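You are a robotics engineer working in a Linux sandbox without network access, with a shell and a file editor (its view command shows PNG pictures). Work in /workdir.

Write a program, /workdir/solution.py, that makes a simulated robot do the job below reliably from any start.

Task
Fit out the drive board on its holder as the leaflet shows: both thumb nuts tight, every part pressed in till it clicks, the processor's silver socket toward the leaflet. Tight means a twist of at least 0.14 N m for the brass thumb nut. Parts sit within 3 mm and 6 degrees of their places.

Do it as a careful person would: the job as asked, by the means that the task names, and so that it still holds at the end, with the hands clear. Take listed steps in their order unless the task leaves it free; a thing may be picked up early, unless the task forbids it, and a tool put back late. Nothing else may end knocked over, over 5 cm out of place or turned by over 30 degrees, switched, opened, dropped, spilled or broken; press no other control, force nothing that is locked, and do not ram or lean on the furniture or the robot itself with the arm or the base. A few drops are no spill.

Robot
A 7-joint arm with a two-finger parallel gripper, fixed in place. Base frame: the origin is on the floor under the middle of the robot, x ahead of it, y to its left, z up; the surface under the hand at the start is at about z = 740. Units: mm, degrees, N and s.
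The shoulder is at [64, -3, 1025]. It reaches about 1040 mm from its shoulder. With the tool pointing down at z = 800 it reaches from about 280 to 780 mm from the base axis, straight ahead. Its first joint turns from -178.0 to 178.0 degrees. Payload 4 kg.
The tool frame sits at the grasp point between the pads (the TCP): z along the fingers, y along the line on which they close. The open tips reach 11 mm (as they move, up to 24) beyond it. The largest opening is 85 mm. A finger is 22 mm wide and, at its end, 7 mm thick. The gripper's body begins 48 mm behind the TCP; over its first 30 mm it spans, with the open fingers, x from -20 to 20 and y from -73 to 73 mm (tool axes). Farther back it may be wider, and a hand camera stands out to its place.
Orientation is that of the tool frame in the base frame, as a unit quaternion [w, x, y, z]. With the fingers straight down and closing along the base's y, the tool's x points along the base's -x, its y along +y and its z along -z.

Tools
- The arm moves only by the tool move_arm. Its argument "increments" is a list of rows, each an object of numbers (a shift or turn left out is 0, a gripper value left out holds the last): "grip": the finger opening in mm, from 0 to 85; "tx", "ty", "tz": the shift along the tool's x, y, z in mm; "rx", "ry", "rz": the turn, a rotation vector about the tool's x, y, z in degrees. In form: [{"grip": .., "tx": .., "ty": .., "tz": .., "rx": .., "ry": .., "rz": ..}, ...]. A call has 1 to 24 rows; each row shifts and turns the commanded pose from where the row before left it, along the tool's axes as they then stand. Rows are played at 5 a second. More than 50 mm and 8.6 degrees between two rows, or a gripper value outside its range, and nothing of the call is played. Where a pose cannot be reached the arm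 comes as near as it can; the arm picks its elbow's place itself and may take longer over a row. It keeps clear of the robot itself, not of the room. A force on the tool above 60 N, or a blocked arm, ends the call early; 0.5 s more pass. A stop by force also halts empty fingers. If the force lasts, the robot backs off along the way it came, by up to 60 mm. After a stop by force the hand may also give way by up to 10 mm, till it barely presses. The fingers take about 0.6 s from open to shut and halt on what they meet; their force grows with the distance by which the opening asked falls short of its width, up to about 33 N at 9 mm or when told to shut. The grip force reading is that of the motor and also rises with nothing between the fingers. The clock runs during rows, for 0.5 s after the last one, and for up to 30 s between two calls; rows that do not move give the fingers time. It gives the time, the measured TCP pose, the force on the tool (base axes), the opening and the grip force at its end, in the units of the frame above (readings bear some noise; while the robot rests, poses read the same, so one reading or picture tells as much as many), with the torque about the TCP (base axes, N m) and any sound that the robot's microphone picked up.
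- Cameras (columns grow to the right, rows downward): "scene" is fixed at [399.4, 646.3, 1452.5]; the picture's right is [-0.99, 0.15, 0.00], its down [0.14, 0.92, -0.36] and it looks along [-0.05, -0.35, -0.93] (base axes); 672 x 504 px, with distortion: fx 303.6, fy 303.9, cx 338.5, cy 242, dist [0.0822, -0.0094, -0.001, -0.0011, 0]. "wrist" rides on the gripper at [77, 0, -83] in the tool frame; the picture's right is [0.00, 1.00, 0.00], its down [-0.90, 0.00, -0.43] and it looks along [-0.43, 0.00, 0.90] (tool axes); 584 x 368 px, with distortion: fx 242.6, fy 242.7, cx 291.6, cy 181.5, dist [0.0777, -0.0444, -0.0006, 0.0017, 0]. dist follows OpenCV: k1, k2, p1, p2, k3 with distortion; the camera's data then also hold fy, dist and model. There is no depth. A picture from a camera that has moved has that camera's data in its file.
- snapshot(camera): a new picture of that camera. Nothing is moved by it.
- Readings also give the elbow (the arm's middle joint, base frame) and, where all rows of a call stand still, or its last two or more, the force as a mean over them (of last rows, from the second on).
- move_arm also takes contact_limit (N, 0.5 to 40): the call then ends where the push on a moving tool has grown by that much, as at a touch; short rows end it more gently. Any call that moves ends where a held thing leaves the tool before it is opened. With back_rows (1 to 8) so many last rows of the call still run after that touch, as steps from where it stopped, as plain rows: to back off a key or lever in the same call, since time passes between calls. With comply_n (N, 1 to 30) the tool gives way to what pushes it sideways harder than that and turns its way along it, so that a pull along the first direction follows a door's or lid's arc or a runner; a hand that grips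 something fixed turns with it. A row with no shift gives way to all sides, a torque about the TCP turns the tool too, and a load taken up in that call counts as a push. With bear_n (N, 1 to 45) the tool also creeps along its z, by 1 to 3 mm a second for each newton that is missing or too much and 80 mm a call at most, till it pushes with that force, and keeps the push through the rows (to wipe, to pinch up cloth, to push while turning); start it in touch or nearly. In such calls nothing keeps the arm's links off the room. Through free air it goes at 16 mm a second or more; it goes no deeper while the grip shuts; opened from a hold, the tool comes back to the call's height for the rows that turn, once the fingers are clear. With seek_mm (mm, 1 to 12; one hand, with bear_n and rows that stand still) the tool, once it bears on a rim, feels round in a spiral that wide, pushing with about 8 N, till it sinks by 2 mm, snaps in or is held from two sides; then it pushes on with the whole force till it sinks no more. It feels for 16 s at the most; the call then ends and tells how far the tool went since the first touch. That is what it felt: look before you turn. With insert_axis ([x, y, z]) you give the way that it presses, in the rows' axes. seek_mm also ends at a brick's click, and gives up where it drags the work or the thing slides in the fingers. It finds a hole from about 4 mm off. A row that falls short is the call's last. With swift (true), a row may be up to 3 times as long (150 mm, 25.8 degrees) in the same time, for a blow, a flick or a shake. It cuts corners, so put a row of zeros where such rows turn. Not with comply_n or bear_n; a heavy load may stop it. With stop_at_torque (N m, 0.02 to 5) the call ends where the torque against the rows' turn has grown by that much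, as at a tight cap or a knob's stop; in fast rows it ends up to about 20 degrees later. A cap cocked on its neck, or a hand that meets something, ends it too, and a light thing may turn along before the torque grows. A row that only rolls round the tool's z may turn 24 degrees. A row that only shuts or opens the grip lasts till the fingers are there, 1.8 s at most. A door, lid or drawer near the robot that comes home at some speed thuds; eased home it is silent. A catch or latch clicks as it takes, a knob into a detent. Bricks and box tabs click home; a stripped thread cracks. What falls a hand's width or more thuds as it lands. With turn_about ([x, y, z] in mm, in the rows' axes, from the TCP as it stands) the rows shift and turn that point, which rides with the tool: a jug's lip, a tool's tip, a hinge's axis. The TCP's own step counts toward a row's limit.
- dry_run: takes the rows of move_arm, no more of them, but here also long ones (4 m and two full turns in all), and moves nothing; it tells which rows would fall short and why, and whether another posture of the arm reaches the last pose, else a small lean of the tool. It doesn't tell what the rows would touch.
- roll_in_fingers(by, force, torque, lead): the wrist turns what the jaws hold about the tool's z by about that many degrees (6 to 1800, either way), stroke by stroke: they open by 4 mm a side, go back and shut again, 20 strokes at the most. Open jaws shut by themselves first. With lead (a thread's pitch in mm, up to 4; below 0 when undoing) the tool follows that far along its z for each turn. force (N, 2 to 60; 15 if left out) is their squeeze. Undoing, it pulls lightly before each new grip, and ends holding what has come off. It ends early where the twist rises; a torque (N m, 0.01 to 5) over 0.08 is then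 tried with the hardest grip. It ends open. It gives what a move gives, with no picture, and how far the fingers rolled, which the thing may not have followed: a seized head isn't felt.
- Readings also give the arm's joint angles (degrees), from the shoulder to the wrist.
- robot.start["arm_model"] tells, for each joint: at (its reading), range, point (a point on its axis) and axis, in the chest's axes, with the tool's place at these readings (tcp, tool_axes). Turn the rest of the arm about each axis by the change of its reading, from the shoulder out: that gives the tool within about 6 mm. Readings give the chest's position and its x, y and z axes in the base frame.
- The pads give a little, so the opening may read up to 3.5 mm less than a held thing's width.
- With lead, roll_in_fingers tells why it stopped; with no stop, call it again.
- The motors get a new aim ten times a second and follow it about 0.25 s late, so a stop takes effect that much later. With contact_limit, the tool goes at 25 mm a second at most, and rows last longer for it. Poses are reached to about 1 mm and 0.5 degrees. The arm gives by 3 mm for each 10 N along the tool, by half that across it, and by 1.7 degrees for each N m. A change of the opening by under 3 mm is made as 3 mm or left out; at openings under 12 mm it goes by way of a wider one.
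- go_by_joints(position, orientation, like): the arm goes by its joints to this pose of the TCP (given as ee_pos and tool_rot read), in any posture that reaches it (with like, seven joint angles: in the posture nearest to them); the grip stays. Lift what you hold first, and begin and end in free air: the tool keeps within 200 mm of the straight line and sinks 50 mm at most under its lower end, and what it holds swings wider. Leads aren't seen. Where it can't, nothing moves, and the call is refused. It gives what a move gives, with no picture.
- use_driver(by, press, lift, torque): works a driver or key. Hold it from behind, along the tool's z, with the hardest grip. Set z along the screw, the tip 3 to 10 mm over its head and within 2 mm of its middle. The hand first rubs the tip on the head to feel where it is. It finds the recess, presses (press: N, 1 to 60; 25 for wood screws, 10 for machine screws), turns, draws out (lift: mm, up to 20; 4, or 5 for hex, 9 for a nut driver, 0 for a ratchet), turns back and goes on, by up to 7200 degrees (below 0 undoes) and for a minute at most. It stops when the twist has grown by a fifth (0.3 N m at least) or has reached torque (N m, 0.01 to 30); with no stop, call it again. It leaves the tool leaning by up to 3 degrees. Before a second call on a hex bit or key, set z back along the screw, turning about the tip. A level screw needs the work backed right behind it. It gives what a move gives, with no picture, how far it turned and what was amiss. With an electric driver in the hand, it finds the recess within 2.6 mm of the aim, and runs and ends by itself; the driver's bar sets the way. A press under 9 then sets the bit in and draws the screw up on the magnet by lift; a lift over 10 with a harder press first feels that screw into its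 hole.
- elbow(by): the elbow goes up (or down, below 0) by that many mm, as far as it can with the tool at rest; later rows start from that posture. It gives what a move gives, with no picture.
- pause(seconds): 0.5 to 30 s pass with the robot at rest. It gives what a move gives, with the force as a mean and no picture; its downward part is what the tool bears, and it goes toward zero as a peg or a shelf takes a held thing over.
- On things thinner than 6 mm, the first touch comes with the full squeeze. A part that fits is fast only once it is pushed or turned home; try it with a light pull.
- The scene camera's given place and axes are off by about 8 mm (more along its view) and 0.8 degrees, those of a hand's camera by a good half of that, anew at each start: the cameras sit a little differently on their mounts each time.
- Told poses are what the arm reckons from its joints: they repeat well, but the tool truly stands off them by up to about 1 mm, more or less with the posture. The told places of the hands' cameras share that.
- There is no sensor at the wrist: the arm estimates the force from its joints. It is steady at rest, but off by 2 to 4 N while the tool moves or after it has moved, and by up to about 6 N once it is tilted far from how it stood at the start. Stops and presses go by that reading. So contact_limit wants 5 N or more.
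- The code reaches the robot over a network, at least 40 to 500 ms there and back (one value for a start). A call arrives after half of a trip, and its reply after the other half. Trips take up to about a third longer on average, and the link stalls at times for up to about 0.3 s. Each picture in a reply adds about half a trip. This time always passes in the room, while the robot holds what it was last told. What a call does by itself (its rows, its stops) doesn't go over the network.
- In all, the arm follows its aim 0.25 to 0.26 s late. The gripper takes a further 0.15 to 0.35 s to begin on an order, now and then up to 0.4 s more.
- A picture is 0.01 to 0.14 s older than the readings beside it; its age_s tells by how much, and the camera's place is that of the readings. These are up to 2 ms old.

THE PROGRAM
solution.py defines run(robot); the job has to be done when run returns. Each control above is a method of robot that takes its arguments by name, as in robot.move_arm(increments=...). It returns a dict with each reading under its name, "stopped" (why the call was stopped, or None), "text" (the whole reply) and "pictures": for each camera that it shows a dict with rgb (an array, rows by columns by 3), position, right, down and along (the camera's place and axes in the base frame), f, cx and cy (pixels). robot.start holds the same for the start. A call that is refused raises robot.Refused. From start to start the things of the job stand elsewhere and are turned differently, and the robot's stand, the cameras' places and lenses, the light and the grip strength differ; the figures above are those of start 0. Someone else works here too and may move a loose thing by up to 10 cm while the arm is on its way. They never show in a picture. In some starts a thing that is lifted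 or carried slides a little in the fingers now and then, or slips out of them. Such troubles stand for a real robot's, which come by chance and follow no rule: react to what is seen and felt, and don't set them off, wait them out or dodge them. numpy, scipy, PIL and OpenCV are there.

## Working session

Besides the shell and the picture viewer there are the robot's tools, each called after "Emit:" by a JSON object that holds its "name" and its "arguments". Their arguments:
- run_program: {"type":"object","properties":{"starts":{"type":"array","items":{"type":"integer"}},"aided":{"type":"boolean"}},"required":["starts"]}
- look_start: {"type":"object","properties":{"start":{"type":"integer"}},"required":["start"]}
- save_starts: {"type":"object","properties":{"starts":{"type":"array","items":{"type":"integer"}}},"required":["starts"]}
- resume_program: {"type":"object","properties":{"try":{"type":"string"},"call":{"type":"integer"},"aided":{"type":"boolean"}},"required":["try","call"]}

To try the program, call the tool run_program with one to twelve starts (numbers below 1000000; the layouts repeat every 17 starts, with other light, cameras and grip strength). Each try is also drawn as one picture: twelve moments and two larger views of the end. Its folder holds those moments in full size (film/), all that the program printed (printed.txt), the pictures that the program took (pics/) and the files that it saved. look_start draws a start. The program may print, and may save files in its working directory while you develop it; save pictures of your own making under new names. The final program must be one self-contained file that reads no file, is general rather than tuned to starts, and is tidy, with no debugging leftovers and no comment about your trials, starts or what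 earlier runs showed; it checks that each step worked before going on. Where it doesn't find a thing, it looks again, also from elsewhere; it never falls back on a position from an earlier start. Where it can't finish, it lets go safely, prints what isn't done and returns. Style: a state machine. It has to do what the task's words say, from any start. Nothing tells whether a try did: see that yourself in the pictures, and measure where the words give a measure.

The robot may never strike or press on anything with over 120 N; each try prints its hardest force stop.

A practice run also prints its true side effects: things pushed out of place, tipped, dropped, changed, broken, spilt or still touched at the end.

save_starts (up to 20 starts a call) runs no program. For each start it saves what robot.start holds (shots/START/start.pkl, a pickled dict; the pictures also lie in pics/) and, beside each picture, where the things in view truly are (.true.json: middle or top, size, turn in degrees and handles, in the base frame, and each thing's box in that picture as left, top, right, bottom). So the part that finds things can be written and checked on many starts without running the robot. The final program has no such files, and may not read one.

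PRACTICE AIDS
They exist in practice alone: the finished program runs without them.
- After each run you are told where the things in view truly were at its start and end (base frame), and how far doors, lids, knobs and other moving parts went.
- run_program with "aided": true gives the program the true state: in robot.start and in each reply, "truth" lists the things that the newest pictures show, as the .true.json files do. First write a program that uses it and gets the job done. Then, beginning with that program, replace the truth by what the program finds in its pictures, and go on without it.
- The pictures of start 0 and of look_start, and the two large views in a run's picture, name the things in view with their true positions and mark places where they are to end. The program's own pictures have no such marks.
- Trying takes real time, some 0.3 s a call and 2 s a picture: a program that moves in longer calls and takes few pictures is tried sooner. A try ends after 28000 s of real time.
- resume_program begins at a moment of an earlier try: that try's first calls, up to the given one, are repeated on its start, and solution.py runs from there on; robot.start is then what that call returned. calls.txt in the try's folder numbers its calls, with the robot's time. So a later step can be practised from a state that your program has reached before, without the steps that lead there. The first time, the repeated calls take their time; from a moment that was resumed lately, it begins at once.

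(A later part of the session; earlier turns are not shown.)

```bash
cd /workdir/dev; cat src/80_job.py
```

```text
# ---------------------------------------------------------------------------
# The job, as a state machine: each state is a method that returns the next state
# ---------------------------------------------------------------------------

# Places on the table to look at, as distance and bearings from the shoulder.
SURVEYS = (((560, (56, 22, -12)), (780, (-10, 15, 40, 62)), (340, (50, -5))),
           ((450, (-25, 5, 35, 70)), (670, (72, 48, 26, 3, -22)), (860, (-5, 18, 40))))
# Heading, height and lean of the hand for the views of the holder.
ROUND_THE_HOLDER = ((-135, 170, 0), (-45, 170, 0), (45, 170, 0), (135, 170, 0), (135, 70, 0), (45, 70, 0), (-45, 70, 0),
                    (-135, 70, 0), (-90, 90, 25), (-90, 90, -35), (90, 90, -35), (90, 90, 25))
# Place along the board, and lean of the hand, for the views of the board after each step.
OVER_THE_BOARD = ((-95, 0), (0, -35), (95, 0))
CLOSE_UP, WIDE_VIEW, SURVEY_VIEW = 155, 240, 340
NUT_PITCH, NUT_TURNS, ROLL_START = 0.8, 6, 55
LIGHT_SQUEEZE, HARD_SQUEEZE, FIRM_TORQUE, ENOUGH_TORQUE = 15, 60, 0.25, 0.15
# Rising pushes, each with the size of its wiggle, that coax a part into its socket.
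COAXING = ((5, 0), (5, 2), (7, 2.5), (9, 3.5), (11, 3.5), (13, 3), (15, 2.5))
# How ill a match may fit, in the first, second and last round of a search.
FLAW_LIMITS = (0.75, 0.8, 0.9)
PICKS_PER_STEP, MISHAPS_PER_STEP = 12, 10


def ring(radius, count):
    return [radius * toward(360 * index / count) for index in range(count)]


# The turns and level shifts at which a part is tried at its seat.
USUAL_TRIES = [(0, offset) for offset in ring(0, 1) + ring(1.7, 4)]
TRIES = {BUZZERS: list(zip((0, 11, -11), ring(0, 3))) + USUAL_TRIES[1:],
         KNOBS: list(zip((0, 30, 60, 90, 120, 150, 135, 105, 75, 45, 15, -15), ring(0, 6) + ring(1, 6)))}


class GiveUp(Exception):
    """The present step can't be done."""


class Job:
    def __init__(self, robot):
        self.robot, self.arm = robot, Arm(robot)
        self.optics = Optics(robot.start["pictures"]["wrist"], self.arm.reading)
        self.ground, self.surveyed, self.surveys = Ground(), [], 0
        self.holder = self.board = None
        self.todo, self.done = list(STEPS), []
        self.known, self.album, self.failures = [], [], []
        self.part = self.last_seen = self.close_up = self.move = self.hold = None
        self.picks = self.mishaps = self.clicks = 0
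        self.turn_known = True
        self.room = self.map_room()

    def run(self):
        state = self.begin
        while state:
            try:
                state = state()
            except (Interrupted, self.robot.Refused) as trouble:
                print(f"Interrupted: {trouble}")
                self.mishaps += 1
                state = self.recover if self.mishaps < MISHAPS_PER_STEP else self.finish
            except GiveUp as reason:
                print(f"Giving up: {reason}")
                state = self.finish

    # What is where

    @property
    def step(self):
        return self.todo[0]

    @property
    def seat(self):
        if self.step.kind is BOARDS:
            return raised(self.holder, POST_TOP + BOARD_THICKNESS)
        return self.board @ self.step.seat

    def furniture(self):
        return [(shape, pose) for shape, pose in ((HOLDER, self.holder), (BOARD, self.board)) if pose is not None]

    def bodies(self):
        return self.furniture() + [(step.kind.shape, self.board @ step.seat) for step in self.done[1:]]

    def bodies_near(self, spot):
        bodies = [(shape, pose) for shape, pose in self.furniture() if apart(pose[:3, 3], spot) < 190]
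        along, behind, _ = carry(inverse(self.ground.leaflet), spot)
        limit = LEAFLET_LENGTH / 2 - LEAFLET_FOOT.high[0]
        if behind > -35 and abs(along) < LEAFLET_LENGTH / 2 + 25:
            bodies.append((LEAFLET_FOOT, self.ground.leaflet @ shift(np.clip(along, -limit, limit) * X)))
        return bodies

    def map_room(self, slack=0, with_board=True):
        bodies = [(shape, pose) for shape, pose in self.bodies() if shape is not BOARD or with_board]
        return Room(self.arm.kinematics, self.ground, self.ground.heights(bodies, self.holder, slack), self.failures)

    # Getting about and looking

    def travel(self, pose, opening=None):
        """Goes to a pose over everything on the table, with the held part."""
        points = hand_points(round(self.arm.opening), round(max(opening or 0, self.arm.opening)))
        if self.hold is not None:
            points = np.vstack([points, carry(self.hold, self.step.kind.shape.corners), self.held_bulk()])
        for _ in range(3):
            if self.arm.contorted:
                self.take_posture(pose)
            with contextlib.suppress(OutOfReach):
                self.arm.follow(self.room.route(self.arm.aim, pose, points) + [pose], opening=opening)
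                self.arm.raise_elbow()
            if self.arm.arrived(pose) and abs(self.arm.joints[4]) < 165:
                return
        raise Interrupted("the arm fell short of a pose")

    def take_posture(self, *onward):
        """Rises, and goes by the joints to the usual posture high over the table, above the onward pose if it can."""
        kinematics = self.arm.kinematics

        def aloft(pose):
            return kinematics.drawn_in(raised(pose, max(0, TABLE + 210 - pose[2, 3])))

        with contextlib.suppress(OutOfReach):
            self.arm.move(aloft(self.arm.aim))
        outward = np.clip(bearing(self.arm.pose[:3, 3] - kinematics.shoulder), -20, 60)
        poses = [aloft(pose) for pose in onward if self.room.clears(raised(aloft(pose), -50), 85)]
        poses += [downward(on_table(kinematics.shoulder + distance * toward(outward)) + 270 * Z, outward)
                  for distance in (430, 520)]
        for pose in poses:
            with contextlib.suppress(self.robot.Refused):
                return self.arm.by_joints(pose)

    def held_bulk(self):
        shape = self.step.kind.shape
        return carry(self.hold, lattice(*zip(shape.low, shape.high), 25))

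    def look(self):
        view = View(self.robot.snapshot(camera="wrist")["pictures"]["wrist"], self.arm.reading, self.optics)
        self.arm.seen_at(view.hand)
        return view

    def look_at(self, spot, distance, opening=None, **how):
        pose = self.room.lookout(spot, distance, round(opening or self.arm.opening), self.optics.mount, **how)
        self.travel(pose, opening)
        return self.look()

    def look_aslant(self, spot, axis):
        """A slanting close look, along that axis if it may be."""
        def merit(pose):
            return (100 * self.room.clears(pose, 30) + min(self.arm.kinematics.leeway(pose), 30)
                    + 50 * abs(pose[:2, 0] @ axis[:2]))

        poses = [downward(spot + 90 * Z, heading, 35) for heading in range(0, 360, 30)]
        return self.look_at(spot + 8 * Z, CLOSE_UP, like=max(poses, key=merit))

    def note(self, view):
        """Enters a view in the map of the table."""
        self.ground.add(view, self.bodies())
        self.room = self.map_room()
        return view

    def look_over_table(self):
        views = []
        for distance, bearings in SURVEYS[self.surveys % len(SURVEYS)]:
            for angle in bearings:
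                spot = on_table(self.arm.kinematics.shoulder + distance * toward(angle))
                views.append(self.look_at(spot, SURVEY_VIEW))
                self.ground.add(views[-1], self.bodies())
        self.surveys += 1
        self.room = self.map_room()
        return views

    def look_over_board(self):
        return [self.look_at(carry(self.board, (along, -8, 10)), WIDE_VIEW - 10,
                             like=downward(np.zeros(3), bearing(self.board[:3, 1]), lean))
                for along, lean in OVER_THE_BOARD]

    # States: getting to know the table

    def begin(self):
        self.take_posture()
        return self.survey

    def survey(self):
        if self.surveys >= 3:
            raise GiveUp("the holder is not to be seen")
        self.surveyed += self.look_over_table()
        return self.measure_holder if self.ground.holders() else self.survey

    def measure_holder(self):
        """Looks at the holder from all round, which gives both its pose and the camera's true place on the hand."""
        holder = self.ground.holders()[0]
        if holder[0, 1] < 0:
            holder = holder @ turn(Z, 180)
        self.holder, views = holder, []
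        self.ground.wipe(HOLDER, holder, 8)
        self.ground.find_leaflet(holder)
        self.room = self.map_room()
        outward = bearing(holder[:3, 3] - self.arm.kinematics.shoulder)
        for heading, height, lean in ROUND_THE_HOLDER:
            pose = downward(holder[:3, 3] + height * Z, outward + heading, lean)
            if self.room.clears(pose, 85):
                self.travel(pose)
                views.append(self.look())
        self.optics.gauge(self.surveyed + views)
        self.arm.samples = 0
        from_afar = [view for view in self.surveyed if view.shows(holder[:3, 3], -20)]
        self.holder, error = calibrate(views + from_afar, holder)
        if len(views) < 6 or error > 0.6:
            self.holder, self.optics.mount = None, self.optics.told_mount
            return self.survey
        self.ground = Ground()
        for view in self.surveyed + views[:4]:
            self.ground.add(view, self.bodies())
        self.ground.wipe(HOLDER, self.holder, 4)
        self.ground.find_leaflet(self.holder)
        self.room = self.map_room()
        return self.find

    # States: finding the step's part

    def find(self):
        """Examines one likely place after another till the part shows."""
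        if self.step.kind is BOARDS:
            return self.find_board
        for spot, limit in self.leads():
            with contextlib.suppress(OutOfReach):
                pose = self.examine(spot, limit)
                if pose is not None:
                    self.part, self.last_seen = pose, carry(pose, self.step.kind.shape.middle)
                    self.turn_known = self.step.kind is not BUZZERS
                    return self.plan
        raise GiveUp(f"the {self.step.name} is not to be seen")

    def find_board(self):
        self.board, views = None, self.surveyed
        if self.last_seen is not None:
            views = [self.note(self.look_at(on_table(self.last_seen), SURVEY_VIEW + 40))]
        for _ in range(3):
            for guess in boards_in(views):
                view = self.look_at(guess[:3, 3], WIDE_VIEW + 20)
                pose = search_board(view, raised(guess, BOARD_THICKNESS))
                if pose is not None:
                    self.part = self.board = pose
                    self.last_seen = pose[:3, 3]
                    self.ground.wipe(BOARD, pose, 6)
                    self.note(view)
                    return self.plan
            views = self.look_over_table()
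        raise GiveUp("the board is not to be seen")

    def leads(self):
        """Places where the part may lie, the likeliest first, each with the flaw that a match there may have.

        When they run out, the table is looked over again."""
        kind = self.step.kind
        if self.last_seen is not None:
            yield self.last_seen, FLAW_LIMITS[0]
            for swing in (0, 90):
                self.note(self.look_at(self.last_seen, WIDE_VIEW + 40, swing=swing))
        yield from [(spot, FLAW_LIMITS[0]) for spot, other in self.known if other is kind]
        centre, reach = (self.holder[:3, 3], 340) if self.last_seen is None else (self.last_seen, 130)
        for attempt, limit in enumerate(FLAW_LIMITS):
            if attempt > 0:
                self.look_over_table()
                reach = 340
            tried = [spot for spot, other in self.known if other is not kind and attempt == 0]
            for _ in range(8 + 8 * (kind.colour in ("black", "white")) + 6 * attempt):
                spots = [spot for spot in self.ground.candidates(kind.colour, self.holder, centre, reach)
                         if all(apart(spot, other) > 16 for other in tried)]
                if not spots:
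                    break
                tried.append(spots[0])
                yield spots[0], limit

    def examine(self, spot, limit):
        """Looks closely at a spot; returns the pose of the step's part if that is what lies there.

        A knob that has tumbled is as grey as the table from above, and only shows from the side."""
        kind = self.step.kind
        self.known = [(place, other) for place, other in self.known if apart(place, spot) > 12]
        handled, spot = self.last_seen is not None, on_table(spot)
        if handled and kind is KNOBS:
            view = self.close_up = self.look_aslant(spot, Z)
        else:
            view = self.close_up = self.note(self.look_at(spot, CLOSE_UP))
            spot = self.ground.middle(spot, kind.colour, norm(kind.shape.high - kind.shape.low) / 2)
        if spot is None:
            return None
        rivals = [other for other in RIVALS if other is not kind and self.ground.hints(spot, other.colour)]
        if carry(inverse(self.holder), spot)[0] > NEIGHBOUR_DISTANCE:
            limit = min(limit, 0.7)
        unmoved = self.part is not None and apart(carry(self.part, kind.shape.middle), spot) < 10
        expected = self.part if unmoved else None
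        matches = recognise(view, self.bodies_near(spot), spot, kind, rivals, expected, handled)
        if not matches:
            return None
        best = matches[0]
        if best.flaw > (1 if unmoved else limit if handled or lies_as_usual(best) else limit - 0.45):
            return None
        if best.kind is not kind:
            self.known.append((spot, best.kind))
            return None
        if kind.same_side(best.pose, expected) if unmoved else lies_as_usual(best) and not handled:
            return best.pose
        return self.second_look(spot, [match.pose for match in matches if match.kind is kind][:5])

    def second_look(self, spot, poses):
        """Decides between the likeliest poses of a part that has tumbled, by a slanting look at it."""
        kind, bodies = self.step.kind, self.bodies_near(spot)
        views = [self.look_aslant(spot, poses[0][:3, 2]), self.close_up]
        matches = judge(views, bodies, spot, [(kind, polish(views, bodies, kind, pose)) for pose in poses])
        return matches[0].pose if matches else poses[0]

    # States: taking it

    def plan(self):
        """Chooses the next move, and looks whether the place is still free if it ends on the table."""
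        self.picks += 1
        if self.picks > PICKS_PER_STEP:
            raise GiveUp(f"the {self.step.name} won't go in")
        self.move = self.choose_move()
        if not self.move.to_seat:
            self.note(self.look_at(self.move.goal[:3, 3], WIDE_VIEW))
            self.move = self.choose_move()
        return self.pick

    def choose_move(self):
        kind = self.step.kind
< truncated lines 324-346 >
...       elif self.move.to_seat:
            self.hold = shift(self.slide(self.look())[0] * X) @ self.hold
        if self.move.to_seat:
            return self.align
        return self.read_pins if not self.turn_known and on_end(part) and shows_pins(grasp) else self.set_down

    def take(self, part, by_touch=False):
        """Closes the fingers on the part in that pose; with by_touch, at the height at which they feel the table."""
        grasp = self.move.grasp
        tool = part @ grasp.tool
        self.failures.append(tool)
        self.travel(backed(tool, 24))
        if by_touch:
            lift = self.feel_table(tool, grasp.width)
            tool, part = raised(tool, lift), raised(part, lift)
        else:
            self.arm.settle(tool, 0.3 if self.move.to_seat else 0.6, contact_limit=12)
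            if self.arm.pose[2, 3] > tool[2, 3] + 2:
                raise Interrupted("the fingers stand on something")
        with contextlib.suppress(Interrupted):
            self.arm.grip(grasp.width - 4)
        self.arm.grip(0)
        if not -(2 if self.move.to_seat else 0.6 * grasp.width) < self.arm.opening - grasp.width < 2.5:
            raise Interrupted(f"the fingers did not close on the {self.step.name}")
        self.failures.pop()
        self.hold = nudge(difference(self.arm.pose, tool) * (1, 0, 1, 0, 1, 0)) @ inverse(grasp.tool)
        self.move = self.move._replace(part=part)

    def slide(self, view):
        """How far the held part shows off its place along the pads, and by how much tilted."""
        shape = self.step.kind.shape
        seen = held_pose(view, shape, self.hold, self.arm.opening)
        moved = carry(seen, shape.middle) - carry(self.hold, shape.middle)
        return moved[0], rotation_vector(seen @ inverse(self.hold))[1]

    def still_there(self, view, part):
        """The part's pose as the last look before the grasp shows it; None if it has been moved."""
        kind = self.step.kind
        if kind is BOARDS:
            pose, _ = locate_board(view, part, (2, 2, 1, 0.3, 0.3, 1))
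            return pose if shows_board(view, pose) else None
        spot = carry(part, kind.shape.middle)
        bodies = self.bodies_near(spot)
        pose = polish([view], bodies, kind, part)
        matches = judge([view], bodies, on_table(spot), [(kind, pose)])
        if not matches or matches[0].flaw > 1 or norm(difference(part, pose)[:3]) > 3.5:
            return None
        return pose if -view.camera[2, 2] > 0.8 else polish([view, self.close_up], bodies, kind, part)

    def feel_table(self, tool, width):
        """Lowers the open fingers round a flat part till they touch the table, and lifts them just off it.

        Returns how much higher than expected the table is."""
        lowest = carry(tool, hand_points(width, width))[:, 2].min() - TABLE
        self.arm.settle(raised(tool, 3), 0.5, contact_limit=12)
        self.arm.rise(-6, step=2)
        touch = self.arm.pose[2, 3] + (tip_reach(width) - tip_reach(spread_for(width))) * -tool[2, 2]
        lift = touch + lowest - tool[2, 3]
        if abs(lift) > 2.5:
            raise Interrupted("the fingers stand on something")
        self.arm.rise(touch + lowest - self.arm.aim[2, 3])
        return lift

    # States: leaving it on the table

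    def set_down(self):
        self.leave(self.move.goal)
        return self.find

    def read_pins(self):
        """Finds how a round part is turned, from its pins against the bare table, and sets it down."""
        goal, readings = self.move.goal, {}
        for swing in (0, 60, -60):
            view = self.look_at(on_table(goal[:3, 3]), WIDE_VIEW, swing=swing, rise=-0.2)
            yaw, match = turn_of_pins(view, self.hold, self.arm.opening)
            readings[match] = yaw
            if match > 0.75:
                break
        if max(readings) < 0.6:
            raise Interrupted("the buzzer's pins do not show")
        self.leave(goal)
        self.part, self.turn_known = goal @ turn(Z, readings[max(readings)]), True
        return self.plan

    def leave(self, goal):
        """Sets the held part on the table in that pose."""
        tool = goal @ self.move.grasp.tool
        self.travel(raised(tool, 24))
        self.arm.lower(raised(tool, -1), 12)
        self.part = raised(goal, TABLE - carry(goal, self.step.kind.shape.corners)[:, 2].min())
        self.last_seen = carry(goal, self.step.kind.shape.middle)
        if self.step.kind is BOARDS:
            self.board = goal
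        self.let_go()

    def let_go(self, spare=SPREAD):
        self.hold = None
        self.arm.grip(min(self.arm.opening + spare, 85))
        self.room = self.map_room()

    # States: fitting it

    def align(self):
        """Looks at the seat, and at the part in the fingers, from the posture in which it will go in."""
        kind = self.step.kind
        tool = self.move.goal @ inverse(self.hold)
        if kind is BOARDS:
            self.travel(raised(tool, 35))
            view = self.look()
            across = abs(self.hold[1, :3])
            scatter = np.r_[3 - 2.7 * across, 0.1 + 3 * across]
            pose, _ = locate_board(view, view.hand @ self.hold, scatter, searches=(8, 4, 2.5))
            if not shows_board(view, pose) or norm(difference(view.hand @ self.hold, pose)[3:]) > 4:
                raise Interrupted("the board has slid in the fingers")
            self.hold = inverse(view.hand) @ pose
            return self.insert
        goal = inverse(self.board) @ self.move.goal
        view = self.look_at(self.seat[:3, 3], CLOSE_UP, like=tool)
        slide, tilt = self.slide(view)
        if abs(slide) > 1.3 or (abs(tilt) > 8 and kind is not BUZZERS):
            raise Interrupted(f"the {self.step.name} has slid in the fingers")
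        board, share = locate_board(view, self.board, (1.5, 1.5, 0.5, 0.1, 0.1, 0.2), self.standing())
        if share > 0.4:
            self.board = board
        self.move = self.move._replace(goal=self.board @ goal)
        return self.insert

    def standing(self):
        """The solids of the fitted parts, by their sockets."""
        return {tuple(step.seat[:2, 3].astype(int)): shifted(step.kind.shape.solids, *step.seat[:3, 3])
                for step in self.done[1:]}

    def insert(self):
        """Tries the part at its seat and close by; a round one, whose turn is less sure, also at other turns."""
        kind, goal = self.step.kind, self.move.goal
        self.travel(raised(goal @ inverse(self.hold), kind.entry + 10))
        self.clicks = self.arm.clicks
        sense = -1 if self.arm.joints[6] > 0 else 1
        pushes, depth = (COAXING[:4], 3.2) if kind is KNOBS else (COAXING, 2.2)
        for angle, offset in TRIES.get(kind, USUAL_TRIES):
            self.move = self.move._replace(goal=goal @ turn(Z, sense * angle))
            if self.sinks(shift(offset) @ self.move.goal, pushes, depth):
                return {BOARDS: self.lay_board, NUTS: self.leave_on_stud}.get(kind, self.press)
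        raise Interrupted(f"the {self.step.name} does not find its seat")

    def sinks(self, place, pushes, depth):
        """Sets the part on a place and wiggles it under rising pushes. Lifts it off unless it goes in that deep."""
        kind, tool = self.step.kind, place @ inverse(self.hold)
        self.arm.settle(raised(tool, kind.entry + 2), 0.35, 0.2 if kind is BOARDS else 0.5, 3)
        self.arm.rise(-2.5)
        for force, wiggle in pushes:
            self.bear(tool, min(self.height(), kind.entry), force, wiggle)
            if self.height() > kind.entry + 3:
                raise Interrupted(f"something is in the way of the {self.step.name}")
            if self.height() < kind.entry - 3.2:
                break
        if self.height() < kind.entry - depth or self.clicked:
            return True
        self.arm.follow([self.arm.pose, raised(self.arm.pose, 5)])
        return False

    @property
    def clicked(self):
        return self.arm.clicks > self.clicks

    def height(self):
        """How far the held part is over its seat."""
        return (self.arm.pose @ self.hold)[2, 3] - self.move.goal[2, 3]

    def bear(self, tool, height, force, wiggle=0):
        self.arm.bear(raised(tool, height), force, wiggle, self.seat[:3, 3] + height * Z)

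    def push(self, tool, forces, wiggle):
        """Pushes down harder and harder till it clicks, sees the part home, and takes the push off."""
        for force in forces:
            home = self.clicked
            self.bear(tool, self.arm.pose[2, 3] - tool[2, 3], force, 0 if home or force == forces[0] else wiggle)
            if home:
                break
        self.arm.move(self.arm.pose)

    def lay_board(self):
        """Slides the board down its studs, lets go, and looks whether it lies on the posts."""
        tool = self.move.goal @ inverse(self.hold)
        for force, wiggle in COAXING[:4]:
            self.bear(tool, max(0, self.height() - 8), force, wiggle)
            if self.height() < 1.5:
                break
        if self.height() > 3:
            raise Interrupted("the board sticks on the studs")
        self.arm.move(self.arm.pose)
        self.board = self.seat
        self.let_go()
        view = self.look_at(self.board[:3, 3], WIDE_VIEW - 40)
        board, share = locate_board(view, self.board, (2, 2, 2, 2, 2, 1))
        error = difference(self.seat, board)
        if share < 0.5 or norm(error[:3]) > 2.5 or norm(error[3:]) > 2:
            self.board = board
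            raise Interrupted("the board is not down on its posts")
        self.board = self.seat @ nudge(error * (1, 1, 0, 0, 0, 1))
        return self.next_step

    def leave_on_stud(self):
        self.bear(self.move.goal @ inverse(self.hold), 5, 6)
        self.arm.move(self.arm.pose)
        self.let_go()
        return self.tighten

    def tighten(self):
        """Runs the nut down, turns it as firmly as the fingers can, and checks the twist that it takes."""
        tool = self.move.goal @ self.move.grasp.tool
        self.last_seen = self.seat[:3, 3]
        tool = tool @ turn(Z, self.arm.kinematics.joints(tool)[6] - ROLL_START)
        for turns_left in range(NUT_TURNS, 0, -2):
            self.arm.roll(raised(tool, NUT_PITCH * turns_left - 1), 720, LIGHT_SQUEEZE, FIRM_TORQUE, NUT_PITCH)
        for _ in range(8):
            self.arm.roll(tool, 140, HARD_SQUEEZE, FIRM_TORQUE, NUT_PITCH)
            if self.arm.roll(tool, 45, HARD_SQUEEZE, ENOUGH_TORQUE, NUT_PITCH):
                return self.next_step
        raise GiveUp(f"the {self.step.name} does not get tight")

    def press(self):
        """Presses the held part home till it clicks."""
        self.push(self.move.goal @ inverse(self.hold), (13, 16, 19, 22), 1.5)
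        self.let_go(6)
        return self.next_step if self.clicked else self.press_with_tips

    def press_with_tips(self):
        """Presses with the shut fingers on a part that slides in the grip before it clicks."""
        goal, kind = self.move.goal, self.step.kind
        tips = downward(carry(goal, (0, 0, kind.shape.high[2] + tip_reach(0))), bearing(goal[:3, 1]) + 180)
        self.travel(raised(tips, 25))
        self.arm.grip(0)
        self.arm.settle(raised(tips, kind.entry + 2), 0.5)
        self.arm.lower(raised(tips, -1), 6)
        self.push(tips, (12, 18, 25, 32, 36), 1)
        if not self.clicked:
            raise Interrupted(f"the {self.step.name} does not click")
        return self.next_step

    def next_step(self):
        self.done.append(self.todo.pop(0))
        print(f"Fitted: {self.done[-1].name}")
        self.part = self.last_seen = self.move = None
        self.picks, self.mishaps, self.clicks = 0, 0, self.arm.clicks
        self.album, self.failures = [], []
        self.room = self.map_room()
        if not self.todo:
            return self.finish
        self.album = self.look_over_board()
        return self.find

    # States: when something has gone wrong, and the end

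    def recover(self):
        """Puts what is still held back on the table, or else lets go, and looks for the part anew."""
        if self.hold is not None:
            self.arm.grip(0)
            if self.arm.opening > 2:
                self.leave(self.move.part)
                return self.find
            self.last_seen = self.arm.pose[:3, 3]
        self.let_go()
        with contextlib.suppress(Interrupted):
            self.arm.move(self.arm.kinematics.drawn_in(backed(self.arm.aim, 30)))
        return self.survey if self.holder is None else self.check_board if self.album else self.find

    def check_board(self):
        """Looks whether the part has fallen on the board, or stands in its seat."""
        kind, views = self.step.kind, []
        for earlier in self.album:
            self.travel(earlier.hand)
            views.append(self.look())
        match = stray_match(views, self.album, kind, self.board, BOARD.solids + sum(self.standing().values(), []))
        if match is None or match.flaw > 0.75:
            return self.find
        self.part, self.last_seen = match.pose, carry(match.pose, kind.shape.middle)
        if (abs(carry(inverse(self.holder), self.last_seen)[:2]) > HOLDER_SIZE / 2 + 12).any():
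            self.part = None
            return self.find
        off = difference(self.seat, self.part)
        if self.move and self.move.to_seat and norm(off[:2]) < 2 and off[2] < kind.entry - 2 and self.part[2, 2] > 0.98:
            self.travel(raised(self.move.goal @ self.move.grasp.tool, 30), spread_for(self.move.grasp.width))
            return self.tighten if kind is NUTS else self.next_step if self.clicked else self.press_with_tips
        return self.retrieve

    def retrieve(self):
        """Takes a stray part off the board and leaves it on the table."""
        self.move = Planner(self.room, self.step.kind, self.seat, self.holder).retrieval(self.part)
        if self.move is None:
            raise GiveUp(f"the {self.step.name} lies on the board where the fingers can't get at it")
        self.travel(raised(backed(self.part @ self.move.grasp.tool, 24), 25), spread_for(self.move.grasp.width))
        self.take(self.part)
        self.move = self.move._replace(part=self.move.goal)
        self.leave(self.move.goal)
        self.part = None
        return self.find

    def finish(self):
        """Leaves nothing in the fingers, takes the hand clear, and tells what is not done."""
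        try:
            if self.hold is not None:
                self.leave(self.move.part)
            self.arm.move(self.arm.kinematics.drawn_in(raised(self.arm.aim, 60)))
            self.travel(downward(self.arm.kinematics.shoulder + 420 * toward(45) - 60 * Z, 45), 85)
        except (Interrupted, self.robot.Refused) as trouble:
            print(f"Interrupted: {trouble}")
        print("Not done: " + ", ".join(step.name for step in self.todo) if self.todo else "All steps are done.")


def run(robot):
    Job(robot).run()
```

```bash
cd /workdir/dev; cat src/40_arm.py src/53_kinds.py; cat h1.py; cat t61.py t60.py
```

```text
# ---------------------------------------------------------------------------
# The arm
# ---------------------------------------------------------------------------

class Kinematics:
    """The arm with its elbow up and its third joint at zero."""

    def __init__(self, start):
        model = start["arm_model"]
        points = np.array(model["point"], float)
        self.shoulder = np.array([*points[0, :2], points[1, 2]]) + start["chest position"]
        self.upper, self.fore = norm(points[3] - points[1]), norm(points[5] - points[3])
        self.hand = norm(model["tcp"] - points[5])
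        self.reach = self.upper + self.fore - 6

    def wrist(self, pose):
        return pose[:3, 3] - self.hand * pose[:3, 2] - self.shoulder

    def joints(self, pose):
        """Swing, lean, third joint, elbow, twist, bend and roll for a tool pose."""
        wrist = self.wrist(pose)
        span = min(norm(wrist), self.reach)
        elbow = np.arccos(max(-1, (span ** 2 - self.upper ** 2 - self.fore ** 2) / (2 * self.upper * self.fore)))
        lean = np.arctan2(np.hypot(*wrist[:2]), wrist[2]) - np.arctan2(self.fore * np.sin(elbow),
                                                                       self.upper + self.fore * np.cos(elbow))
        swing, lean, elbow = bearing(wrist), np.degrees(lean), np.degrees(elbow)
        rest = (turn(Z, swing) @ turn(Y, lean + elbow)).T @ pose @ turn(Z, 180)
        twist, bend = -bearing(rest[:2, 2]), angle_between(rest[:3, 2], Z)
        return np.array([swing, lean, 0.0, elbow, twist, bend, -bearing([-rest[2, 0], rest[2, 1]])])

    def leeway(self, pose):
        """How far a pose stays from the nearest limit of comfortable reach, in degrees or mm; below 0 beyond it."""
        wrist = self.wrist(pose)
        swing, _, _, _, twist, bend, roll = self.joints(pose)
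        return min(norm(wrist) - 255, self.reach - norm(wrist), norm(wrist[:2]) - 150, 120 - abs(swing),
                   bend - 18, 112 - bend, 135 - abs(twist), 160 - abs(roll))

    def drawn_in(self, pose, distance=0.0):
        """The pose moved toward the robot by a distance, and farther if it is out of reach."""
        wrist = self.wrist(pose)
        excess = norm(wrist[:2]) - np.sqrt(self.reach ** 2 - wrist[2] ** 2)
        return shift(-max(distance, excess) * unit(wrist[:2]), 0) @ pose

    def pose(self, joints):
        swing, lean, _, elbow, twist, bend, roll = joints
        return (shift(self.shoulder) @ turn(Z, swing) @ turn(Y, lean) @ shift(0, 0, self.upper)
                @ turn(Y, elbow) @ shift(0, 0, self.fore)
                @ turn(Z, -twist) @ turn(Y, bend) @ turn(Z, 180 - roll) @ shift(0, 0, self.hand))

    def sweep(self, start, end):
        """Tool poses along the even change of the joints from one pose to another."""
        start, end = self.joints(start), self.joints(end)
        return [self.pose(joints) for joints in np.linspace(start, end, int(np.abs(end - start).max() / 6) + 2)]


def downward(position, heading, lean=0.0):
    """Fingers down with the camera toward heading; a positive lean tips the fingertips away from the camera's side."""
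    return shift(position) @ turn(Z, heading) @ turn(X, 180) @ turn(Y, -lean)


def lean_of(tool):
    return np.degrees(np.arctan2(-tool[2, 0], -tool[2, 2]))


def tip_reach(opening):
    """How far the fingertips reach beyond the TCP."""
    return np.sqrt(57.5 ** 2 - (opening / 2 - 5.5) ** 2) - 34


PAD = 11.0
# A finger's sections: from and to how far behind the tip, thickness and half width.
FINGER = ((0, 8, 7, PAD), (8, 20, 12, PAD), (20, 37, 17, PAD), (37, 60, 32, 20))


@functools.cache
def hand_points(width, opening):
    """Points of the hand, in the tool's frame, with fingers that are about to close from an opening to a width."""
    tip = tip_reach(width)
    finger = np.vstack([lattice((-half, half), (opening / 2, opening / 2 + thick), (tip - far, tip - near), half / 2)
                        for near, far, thick, half in FINGER])
    wrist = [45 * toward(angle) - Z * back for angle in range(0, 360, 20) for back in range(70, 380, 18)]
    return np.vstack([finger, finger * (1, -1, 1), lattice((-20, 20), (-73, 73), (-78, -48), 14), wrist,
                      lattice((45, 88), (-26, 26), (-110, -78), 14)])


ROW_KEYS = ("tx", "ty", "tz", "rx", "ry", "rz")
JOINT_STIFFNESS = 750e3
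# A level wiggle of unit size, as shifts and turns.
SWAYS = [np.sin(2 * np.pi * row / np.array([9, 6.5, 1, 1, 1, 4.6])) * (1, 0.8, 0, 0, 0, 0.5) for row in range(1, 19)]


class Interrupted(Exception):
    """A move ended early, or a check on it failed."""


class OutOfReach(Interrupted):
    """The hand can't get to a place."""


class Arm:
    """The robot's controls, with the commanded pose (aim), the last readings and a count of the clicks heard."""

    def __init__(self, robot):
        self.robot = robot
        self.kinematics = Kinematics(robot.start)
        self.offset, self.samples, self.clicks = np.zeros(3), 0, 0
        self.take(robot.start)
        self.aim = self.pose

    def take(self, reply):
        w, *xyz = reply["tool_rot"]
        self.reading = shift(reply["ee_pos"])
        self.reading[:3, :3] = Rotation.from_quat([*xyz, w]).as_matrix()
        self.pose = shift(self.offset) @ self.reading
        self.opening = reply["gripper_width"]
        self.elbow, self.joints = np.array(reply["elbow"]), np.array(reply["joint angles"])
        self.clicks += any(sound in str(reply.get("heard")) for sound in ("snap", "click"))
        return reply

    def seen_at(self, pose):
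        """Takes the camera's steadier word for the present pose, and keeps the readings in step with it."""
        self.samples = min(self.samples + 1, 8)
        change = (pose[:3, 3] - self.pose[:3, 3]) / self.samples
        self.offset, self.aim, self.pose = self.offset + change, shift(change) @ self.aim, pose

    def check(self, reply):
        if self.take(reply)["stopped"] or "out of reach" in reply.get("text", ""):
            self.aim = self.pose
            raise Interrupted(reply["stopped"]) if reply["stopped"] else OutOfReach("a pose is out of reach")

    def play(self, rows, **options):
        for first in range(0, len(rows), 24):
            self.check(self.robot.move_arm(increments=rows[first:first + 24], **options))

    def follow(self, poses, step=45.0, opening=None, **options):
        """Moves through the poses along straight lines. A pose that is given twice is a short halt."""
        rows = []
        for pose in poses:
            gap = difference(self.aim, pose)
            count = int(max(norm(gap[:3]) / step, norm(gap[3:]) / 8.0)) + 1
            start = self.aim
            for share in np.arange(1, count + 1) / count:
                here = start @ nudge(gap * share)
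                rows.append(dict(zip(ROW_KEYS, difference(self.aim, here).round(4).tolist())))
                self.aim = here
        if opening is not None:
            rows[0]["grip"] = float(opening)
        self.play(rows, **options)

    def is_near(self, pose):
        error = difference(pose, self.pose)
        return norm(error[:3]) < 3 and norm(error[3:]) < 2

    def arrived(self, pose):
        """Whether the tool, given a moment, is where it was sent. Keeps the aim in step with the readings."""
        if not self.is_near(pose):
            self.follow([self.aim] * 3)
        self.aim = self.aim @ nudge(difference(self.aim, self.pose) * (0.25 if self.is_near(pose) else 1))
        return self.is_near(pose)

    def move(self, pose, **options):
        self.follow([pose], **options)

    def rise(self, height, **options):
        self.move(raised(self.aim, height), **options)

    def grip(self, opening):
        self.play([{"grip": float(opening)}])

    def settle(self, pose, tolerance=0.3, twist=0.4, tries=4, **options):
        """Moves to a pose and works the joints' sticking out of the error."""
        self.move(pose, **options)
        for _ in range(tries):
            error = difference(self.pose, pose)
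            if norm((pose[:3, 3] - self.pose[:3, 3]) * (1, 1, 0.4)) < tolerance and norm(error[3:]) < twist:
                break
            self.move(self.aim @ nudge(0.7 * error))

    def lower(self, pose, force):
        """Moves to a pose, or as far as the first touch of that force."""
        with contextlib.suppress(Interrupted):
            self.move(pose, contact_limit=force)

    def bear(self, pose, force, wiggle=0.0, pivot=None):
        """Pushes straight down with about that force on what holds the tool in this pose, with a wiggle about a pivot.

        The shoulder and the elbow give upward and outward under the push, so the aim lies downward and inward."""
        levers = [pose[:3, 3] - joint for joint in (self.kinematics.shoulder, self.elbow)]
        give = sum(np.r_[-0.75 * lever[2] * lever[:2], lever[:2] @ lever[:2]] for lever in levers) / JOINT_STIFFNESS
        aim = shift(-force * give) @ pose
        self.follow([aim] + [moved_about(aim, pivot, wiggle * sway) for sway in SWAYS if wiggle] + [aim], step=3.5)

    def raise_elbow(self):
        """The elbow wanders sideways as the hand turns; this brings it back to where it is planned to be."""
        if abs(self.joints[2]) > 15 and self.joints[5] > 15:
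            self.check(self.robot.elbow(by=200))

    @property
    def contorted(self):
        """Whether the wrist has flipped over, or the elbow is stuck far to one side."""
        return self.joints[5] < 0 or abs(self.joints[2]) > 45

    def by_joints(self, pose):
        *xyz, w = Rotation.from_matrix(pose[:3, :3]).as_quat().tolist()
        self.check(self.robot.go_by_joints(position=(pose[:3, 3] - self.offset).tolist(), orientation=[w, *xyz],
                                           like=self.kinematics.joints(pose).tolist()))
        self.aim = pose

    def spin_to(self, pose):
        """Turns about the tool's z to the heading of a pose, the way round that the last joint allows."""
        rough = self.joints[6] - self.kinematics.joints(pose)[6]
        angle = rough + wrap(difference(self.aim, pose)[5] - rough)
        self.follow([self.aim @ turn(Z, angle * share) for share in (1 / 3, 2 / 3, 1)])

    def roll(self, pose, degrees, squeeze, torque, pitch):
        """Turns what stands between the fingers in this pose; returns whether that torque was reached."""
        self.spin_to(pose)
        self.settle(pose, 0.4)
        reply = self.take(self.robot.roll_in_fingers(by=degrees, force=squeeze, torque=torque, lead=pitch))
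        self.aim = self.pose
        self.spin_to(pose)
        if self.opening < 10:
            raise Interrupted(reply["stopped"])
        return "rose to the torque" in str(reply["stopped"])


# The tool's pose in a part's frame, the width between the pads, and how much it counts against a plan.
Grasp = namedtuple("Grasp", "tool width cost")
ACROSS_X, ACROSS_Y = (90, 270), (0, 180)
SPINS = [turn(Z, angle) for angle in range(0, 360, 15)]


def from_above(headings, width, tips, leans=(0, -7, 7, -14, 14), at=(0, 0), cost=0.0):
    """Grasps of an upright part with the fingertips reaching down to a height."""
    return [Grasp(downward((*at, tips + PAD * abs(toward(lean)[1])), heading, lean) @ shift(0, 0, -tip_reach(width)),
                  width, cost + abs(lean) / 2) for heading in headings for lean in leans]


def by_the_ends(lean):
    """A slanting pinch of the fuse as it lies flat, which leaves its blades free."""
    tips = np.array([9.3, 0, -2]) + PAD * np.array([-toward(lean)[0], 0, toward(lean)[1]])
    return Grasp(turn(Y, -90) @ downward(tips, 0, lean) @ shift(0, 0, -tip_reach(18.8)), 18.8, abs(lean - 42))


class Kind:
    """A sort of part.

    colour: the material that gives it away; turns: how often it repeats in a full turn; is_round: whether its body is;
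    rests: the turns that lay it on each side it can rest on; topples: turns from which it falls upright by itself;
    grasps: the ways to hold it for fitting; ready: its axis that points up when one of these can be taken;
    entry: how far over its seat it starts to go in."""

    def __init__(self, name, shape, colour, turns, rests, grasps, ready=Z, entry=None, is_round=False, topples=()):
        self.name, self.shape, self.colour, self.turns, self.grasps = name, shape, colour, turns, grasps
        self.ready, self.entry, self.is_round = ready, entry or -shape.low[2], is_round
        self.twins = [turn(Z, angle) for angle in range(0, 360, 360 // turns)]
        self.rests, self.topples = [[self.resting(turn(vector)) for vector in vectors] for vectors in (rests, topples)]

    def resting(self, pose):
        """That orientation, resting on the plane z = 0 with the part's middle over the origin."""
        pose = placed(pose, np.zeros(3)) @ shift(-self.shape.middle)
        return raised(pose, -carry(pose, self.shape.corners)[:, 2].min())

    def same_side(self, pose, other):
        """Whether the part lies on the same side in both poses."""
        return any((pose @ twin)[2, :3] @ other[2, :3] > 0.95 for twin in (SPINS if self.is_round else self.twins))

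    def slant(self, pose):
        """How far the part has to be tipped before it can be taken for fitting."""
        return min(angle_between((pose @ twin)[2, :3], self.ready) for twin in self.twins)


def driver(colour):
    return Kind(colour + " driver", driver_shape(colour), colour, 2, (103 * Y, 0 * Y, 105 * X, 180 * Y),
                from_above(ACROSS_X, 10, 6))


# The board is held by its heat sink.
BOARDS = Kind("board", BOARD, "board", 1, (0 * Y,),
              from_above(ACROSS_X, 16, 10, range(-55, 31, 5), (7, 0))
              + from_above(ACROSS_Y, 30, 10, range(-55, 31, 5), (7, 0), 2), entry=13)
NUTS = Kind("thumb nut", NUT, "brass", 24, (0 * Y, 50 * Y, 90 * Y, 180 * Y), from_above([0], 21, 4, [0]), entry=11.4,
            is_round=True)
PROCESSORS = Kind("processor", PROCESSOR, "blue", 1, (0 * Y, 82 * Y, -82 * Y, 180 * Y),
                  from_above(ACROSS_X, 17.8, 0.7, (0, -7, 7)), topples=(75 * X, -75 * X))
RED_DRIVER, PURPLE_DRIVER, WHITE_DRIVER = driver("red"), driver("purple"), driver("white")
BUZZERS = Kind("buzzer", BUZZER, "black", 2, (0 * Y, 90 * Y, 180 * Y), from_above(range(0, 360, 15), 17, 2, (0, -7, 7)),
               is_round=True)
RELAYS = Kind("relay", RELAY, "orange", 2, (90 * Y, 0 * Y, 90 * X, 180 * Y),
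              from_above(ACROSS_X, 15.3, 3) + from_above(ACROSS_Y, 18.8, 3))
FUSES = Kind("fuse", FUSE, "yellow", 2, (90 * Y, 90 * X, 180 * Y), [by_the_ends(lean) for lean in (37, 42)], ready=X)
TERMINALS = Kind("terminal block", TERMINAL, "green", 2, (-90 * X, 0 * X, 90 * Y, 180 * Y),
                 from_above(ACROSS_Y, 11.9, 3) + from_above(ACROSS_X, 20.7, 3, cost=4))
KNOBS = Kind("knob", KNOB, "black", 24, (0 * Y, 90 * Y, 180 * Y), from_above([0], 18.7, 4, [0]), entry=8.9,
             is_round=True)

Step = namedtuple("Step", "name kind seat")


def on_socket(name, kind, at):
    return Step(name, kind, shift(*at, SOCKETS[at][0][2][1]))


# The leaflet's steps, with each seat in the board's frame. The board's y points at the leaflet.
STEPS = (
    Step("board", BOARDS, np.eye(4)),
    Step("first thumb nut", NUTS, shift(-76, -51, 0)),
    Step("second thumb nut", NUTS, shift(76, 51, 0)),
    on_socket("processor", PROCESSORS, (-66, 2)),
    on_socket("red driver", RED_DRIVER, (-44, 38)),
    on_socket("purple driver", PURPLE_DRIVER, (-4, 38)),
    on_socket("white driver", WHITE_DRIVER, (36, 38)),
    on_socket("buzzer", BUZZERS, (-30, 0)),
    on_socket("relay", RELAYS, (42, -1)),
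    on_socket("fuse", FUSES, (72, -1)),
    on_socket("first terminal block", TERMINALS, (-32, -44)),
    on_socket("second terminal block", TERMINALS, (4, -44)),
    Step("knob", KNOBS, shift(42, -42, 7.4)),
)
RIVALS = list(dict.fromkeys(step.kind for step in STEPS[1:]))




# ---- development hooks ----
import pickle, sys, time
np.set_printoptions(suppress=True, precision=2, linewidth=170)
import builtins, traceback
_F = open('dbg.txt', 'w')
def print(*a, **k):
    builtins.print(*a, file=_F, flush=True)
    if str(a[0]).startswith(('Not done', 'All steps', 'Giving')): builtins.print(*a)
LOG = []; DEV = dict(t=0, truth=None, calls=0)
def _wrap(cls, name, after=None, before=None):
    old = getattr(cls, name)
    def new(self, *a, **k):
        if before: before(self, *a, **k)
        r = old(self, *a, **k)
        if after: after(self, r, *a, **k)
        return r
    new.__name__ = name
    setattr(cls, name, new)
_PLAIN = ('t:', 'ee_pos', 'tool_rot', 'force', 'torque', 'gripper_width', 'grip_force', 'joint angles', 'elbow', 'chest', 'heard', 'mean force', 'joints allow', 'stops so far')
def _take(arm, r, reply):
    DEV['t'] = reply['t']; DEV['reply'] = reply; DEV['gf'] = reply['grip_force']
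    odd = [l for l in reply.get('text', '').split('\n') if l and not l.startswith(_PLAIN)]
    if odd and not DEV.get('quiet') and reply['t'] > 0 and 'fingers rolled' not in reply: print('   text', reply['t'], ' / '.join(odd)[:260])
    if reply.get('heard'): print('   heard', reply['heard'], reply['t'])
_wrap(Arm, 'take', _take)
_KEY = {'board': 'drive board', 'thumb nut': 'nut', 'fuse': 'yellow fuse', 'red driver': 'red motor', 'purple driver': 'purple motor', 'white driver': 'white motor', 'terminal block': 'terminal', 'relay': 'orange relay'}
def _true(job, pose):
    k = job.step.kind; c = carry(pose, k.shape.middle)
    T = [t for t in DEV['truth'] or [] if _KEY.get(k.name, k.name) in t['name']]
    if not T: return ''
    t = min(T, key=lambda t: norm(t['centre'] - c))
    return f"err {c - t['centre']} yaw {t['yaw']} tilt {t['tilt']}"
def _look(job):
    r = job.robot.snapshot(camera='wrist'); p = r['pictures']['wrist']; DEV['truth'] = r.get('truth')
    view = View(p, job.arm.reading, job.optics); job.arm.seen_at(view.hand)
    f = sys._getframe(1); names = []
    while f and len(names) < 4: names.append(f.f_code.co_name); f = f.f_back
    name = [n for n in names if n not in ('look_at', 'new', 'note')][0]
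    cv2.imwrite('v%03d.png' % len(LOG), p['rgb'][:, :, ::-1])
    LOG.append(dict(name=name, step=len(job.done), pic={k: v for k, v in p.items() if k != 'rgb'}, hold=job.hold, part=job.part, board=job.board, holder=job.holder, opening=job.arm.opening,
                    truth=DEV['truth'], mount=job.optics.mount, told_mount=job.optics.told_mount, offset=job.arm.offset, reading=job.arm.reading, t=DEV['t'], goal=job.move.goal if job.move else None, taken=job.move.part if job.move else None))
    pickle.dump(LOG, open('log.pkl', 'wb'))
    return view
Job.look = _look
def _state(name):
    _wrap(Job, name, before=lambda job: print(f"[{DEV['t']:.0f} v{len(LOG)}] {name} {job.step.name if job.todo else ''}", flush=True))
for _n in 'survey measure_holder recover finish'.split(): _state(_n)
_wrap(Job, 'measure_holder', lambda job, r: print('   holder', job.holder[:3, 3] if job.holder is not None else None, job.optics.mount[:3, 3] - job.optics.told_mount[:3, 3], job.optics.told_mount[:3, 3], difference(shift(76.8, 0, -83.3) @ turn(Y, -25.5) @ turn(Z, 90), job.optics.told_mount)[3:]))
_rec = recognise
def recognise(view, bodies, spot, kind, rivals, *a):
    t0 = time.process_time(); M = _rec(view, bodies, spot, kind, rivals, *a); m = M[0] if M else None
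    print(f"   v{len(LOG)-1} want {kind.name} at {spot[:2]}:", (m.kind.name, round(m.flaw, 2), 'up', m.pose[2, :3]) if m else None)
    return M
def _plan(job, r):
    m = job.move; a, b = m.part @ m.grasp.tool, m.goal @ m.grasp.tool
    print(f"[{DEV['t']:.0f}] plan {job.step.name}: {'FIT' if m.to_seat else 'put'} c{m.cost:.0f} w{m.grasp.width} lean {lean_of(a):.0f}>{lean_of(b):.0f} from {m.part[:2,3]} to {m.goal[:2,3]}", flush=True)
_wrap(Job, 'plan', _plan)
_jd = judge
def judge(*a):
    r = _jd(*a); DEV['flaw'] = r[0].flaw if r else None; DEV['flaws'] = [round(float(m.flaw), 2) for m in r[:2]]; return r
_lb = locate_board
def locate_board(*a, **k):
    r = _lb(*a, **k); DEV['share'] = r[1]; DEV['bd'] = difference(a[1], r[0]); return r
_wrap(Job, 'still_there', lambda job, r, view, part: print(f"   v{len(LOG)-1} refit", None if r is None else (difference(part, r), _true(job, r)), 'flaw', round(DEV.get('flaw') or 0, 2)))
_wrap(Job, 'feel_table', lambda job, r, *a: print('   table', round(r, 2)))
def _pick(job, r):
    job.hold is not None and print('   gripped', job.arm.opening, round(DEV['gf']), difference(inverse(job.move.grasp.tool), job.hold))
_wrap(Job, 'pick', _pick)
#_wrap(Job, 'pick', lambda job, r: job.hold is not None and print('   gripped', job.arm.opening, difference(inverse(job.move.grasp.tool), job.hold)))
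_wrap(Job, 'align', lambda job, r: print(f"   v{len(LOG)-1} align share {DEV['share']:.2f}", DEV['bd'], job.arm.opening, _true(job, job.arm.pose @ job.hold) if job.hold is not None else ''))
def _bear(job, r, tool, height, force, wiggle=0):
    arm = job.arm; p = job.seat[:3, 3] + height * Z
    ref = carry(arm.pose @ inverse(tool), job.seat[:3, 3]) - job.seat[:3, 3]
    print(f"   {sys._getframe(2).f_code.co_name.replace('sinks', 'insert')} {force} {wiggle} at {ref.round(1)} F {DEV['reply']['force']} w {arm.opening}")
_wrap(Job, 'bear', _bear)
def _rolled(arm, r, reply):
    if 'fingers rolled' in reply: DEV['roll'] = reply
_wrap(Arm, 'take', _rolled)
def _roll(arm, r, pose, *a):
    R = DEV['roll']; y = ''
    if DEV['truth'] is not None and a[0] < 700:
        y = [(t['centre'][2], t['yaw']) for t in DEV['job'].robot.snapshot(camera='wrist')['truth'] if 'nut' in t['name'] and apart(np.array(t['centre']), pose[:3, 3]) < 10]
    print('   roll', a[:3], R['fingers rolled'], r, (R['stopped'] or '')[:30] if not r else '', R['joint angles'][2::4], y)
_wrap(Arm, 'roll', _roll)
_tp = turn_of_pins
def turn_of_pins(view, hold, opening):
    r = _tp(view, hold, opening); job = DEV['job']
    T = [t for e in LOG if e['truth'] for t in e['truth'] if 'buzzer' in t['name'] and t['tilt'] < 3 and t['centre'][2] < 751]
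    print('   pins', r[0], round(r[1], 2), 'err', T and round(wrap(2 * (r[0] - T[-1]['yaw'] + bearing(job.move.part[:3, 0]))) / 2))
    return r
_wrap(Job, 'second_look', lambda job, r, spot, poses: print('   second', DEV.get('flaws'), r[2, :3], _true(job, r)))
_wrap(Job, 'slide', lambda job, r, view: print(f"   v{len(LOG)-1} slide {r[0]:.1f} tilt {r[1]:.0f}"))
_arrived = Arm.arrived
def _arr(arm, pose):
    r = _arrived(arm, pose); e = difference(pose, arm.pose)
    if not r: print('   short', DEV['t'], e, arm.pose[:3, 3], DEV['reply']['joint angles'], arm.kinematics.joints(arm.pose))
    return r
Arm.arrived = _arr
_wrap(Job, 'take_posture', before=lambda job, *a: DEV["t"] > 0 and print('   POSTURE', DEV['t'], job.arm.pose[:3, 3], job.arm.joints, job.arm.kinematics.joints(job.arm.pose).round()))
_re = Arm.raise_elbow
def _raise(arm):
    j, p = arm.joints[2], arm.pose; DEV['quiet'] = True
    try: _re(arm)
    finally:
        DEV['quiet'] = False
        if abs(j) > 15: DEV.setdefault('elbows', []).append((j, arm.joints[2], norm(difference(p, arm.pose)[:3])))
Arm.raise_elbow = _raise
def _elbows(job):
    E = np.abs(DEV.get('elbows', [(0, 0, 0)])); print('elbows', len(E), np.median(E, 0), E.max(0))
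_wrap(Job, 'finish', before=_elbows)
_wrap(Job, 'run', before=lambda job: DEV.update(job=job), after=lambda job, r: print('end t', DEV['t'], 'cpu', round(time.process_time())))
_run = run
def run(robot):
    try: _run(robot)
    except Exception:
        print(traceback.format_exc()[-1500:]); builtins.print('CRASH')
_sm = stray_match
def stray_match(views, earlier, kind, board, solids):
    t0 = time.process_time(); m = _sm(views, earlier, kind, board, solids)
    print(f"   v{len(LOG)-3} stray", m and (round(m.flaw, 2), carry(inverse(board) @ m.pose, kind.shape.middle), 'tilt', round(angle_between(m.pose[:3, 2], Z)), _true(DEV['job'], m.pose)), '%.0fs' % (time.process_time() - t0))
    return m
_wrap(Planner, 'retrieval', lambda p, m, pose: print('   retrieval', m and (round(m.cost), m.grasp.width, 'lean', round(lean_of(pose @ m.grasp.tool)), 'side', round((pose @ m.grasp.tool)[2, 1], 2))))
_wrap(Job, 'retrieve', lambda job, r: print('   retrieved'))
_wrap(Job, 'take', lambda job, r, *a: sys._getframe(2).f_code.co_name == 'retrieve' and print('   took', job.arm.opening))
_wrap(Arm, 'grip', lambda arm, r, o: o == 0 and DEV.update(shut=arm.opening))
_wrap(Job, 'recover', before=lambda job: print('   opening', job.arm.opening, job.arm.pose[:3, 3]))
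from lib import *
K=kin(); L,V=logged('066_start2014'); e=L[55]; print(e['name']); H=e['holder']; B=e['board']
g=ground_upto(L,V,54); g.wipe(RED_DRIVER.shape,e['taken'],5)
room=Room(K,g,g.heights([(HOLDER,H),(BOARD,B)],H),[])
m=Planner(room,RED_DRIVER,B@STEPS[4].seat,H).next_move(e['taken']); a,b=m.part@m.grasp.tool,raised(m.goal@m.grasp.tool,24)
print(K.joints(a).round(),K.joints(b).round())
hold=inverse(m.grasp.tool); pts=np.vstack([hand_points(20,20),carry(hold,RED_DRIVER.shape.corners)])
for p in room.route(a,b,pts)[::2]: print(p[:3,3].round(),round(lean_of(p)),round(room.gap(p,pts,WIDE)))
a,b=g.cells(np.array([120,-400.,0])),g.cells(np.array([700,700.,0])); s=np.s_[a[0]:b[0],a[1]:b[1]]
cv2.imwrite('/tmp/a.png',np.vstack([bgr(g.colours[s],200)[::-1,::-1],np.dstack([np.clip((room.maps[WIDE][s]-740)*1.6,0,255)]*3).astype(np.uint8)[::-1,::-1]])[::2,::2])
from lib import *
import re
KEY={'thumb nut':'nut','fuse':'yellow fuse','red driver':'red motor','purple driver':'purple motor','white driver':'white motor','terminal block':'terminal','relay':'orange relay'}
rows=[]
for d in sorted(glob.glob('/workdir/runs/05[3-9]*')+glob.glob('/workdir/runs/06[01246]*')):
    if not os.path.exists(d+'/dbg.txt'): continue
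    S=open(d+'/dbg.txt').read().split('\n'); L=None; plan=''
    for i,l in enumerate(S):
        if '] plan' in l: plan=l
        if l.startswith('Interrupted') and 'left the tool' in l:
            blk=' '.join(S[i:i+6]); m=re.search(r'opening [\d.]+ \[([^]]*)\].*? v(\d+)\] recover ([a-z ]*?)(  | \[|$)',blk)
            if not m: continue
            L=L or load(d+'/log.pkl'); p=np.array(m[1].split(),float); n=int(m[2]); name=m[3].strip().replace('first ','').replace('second ','')
            if n>=len(L): continue
            T=[np.array(t['centre']) for t in L[n]['truth'] or [] if KEY.get(name,name) in t['name']]
            if not T: continue
            t=min(T,key=lambda t:apart(t,p))
            rows.append((round(p[2]-740),round(apart(t,p)),name,re.search(r'(put|FIT).*lean \S+',plan)[0].split()[::4],int(t[2]),d[-4:]))
for r in sorted(rows): print(*r)
```

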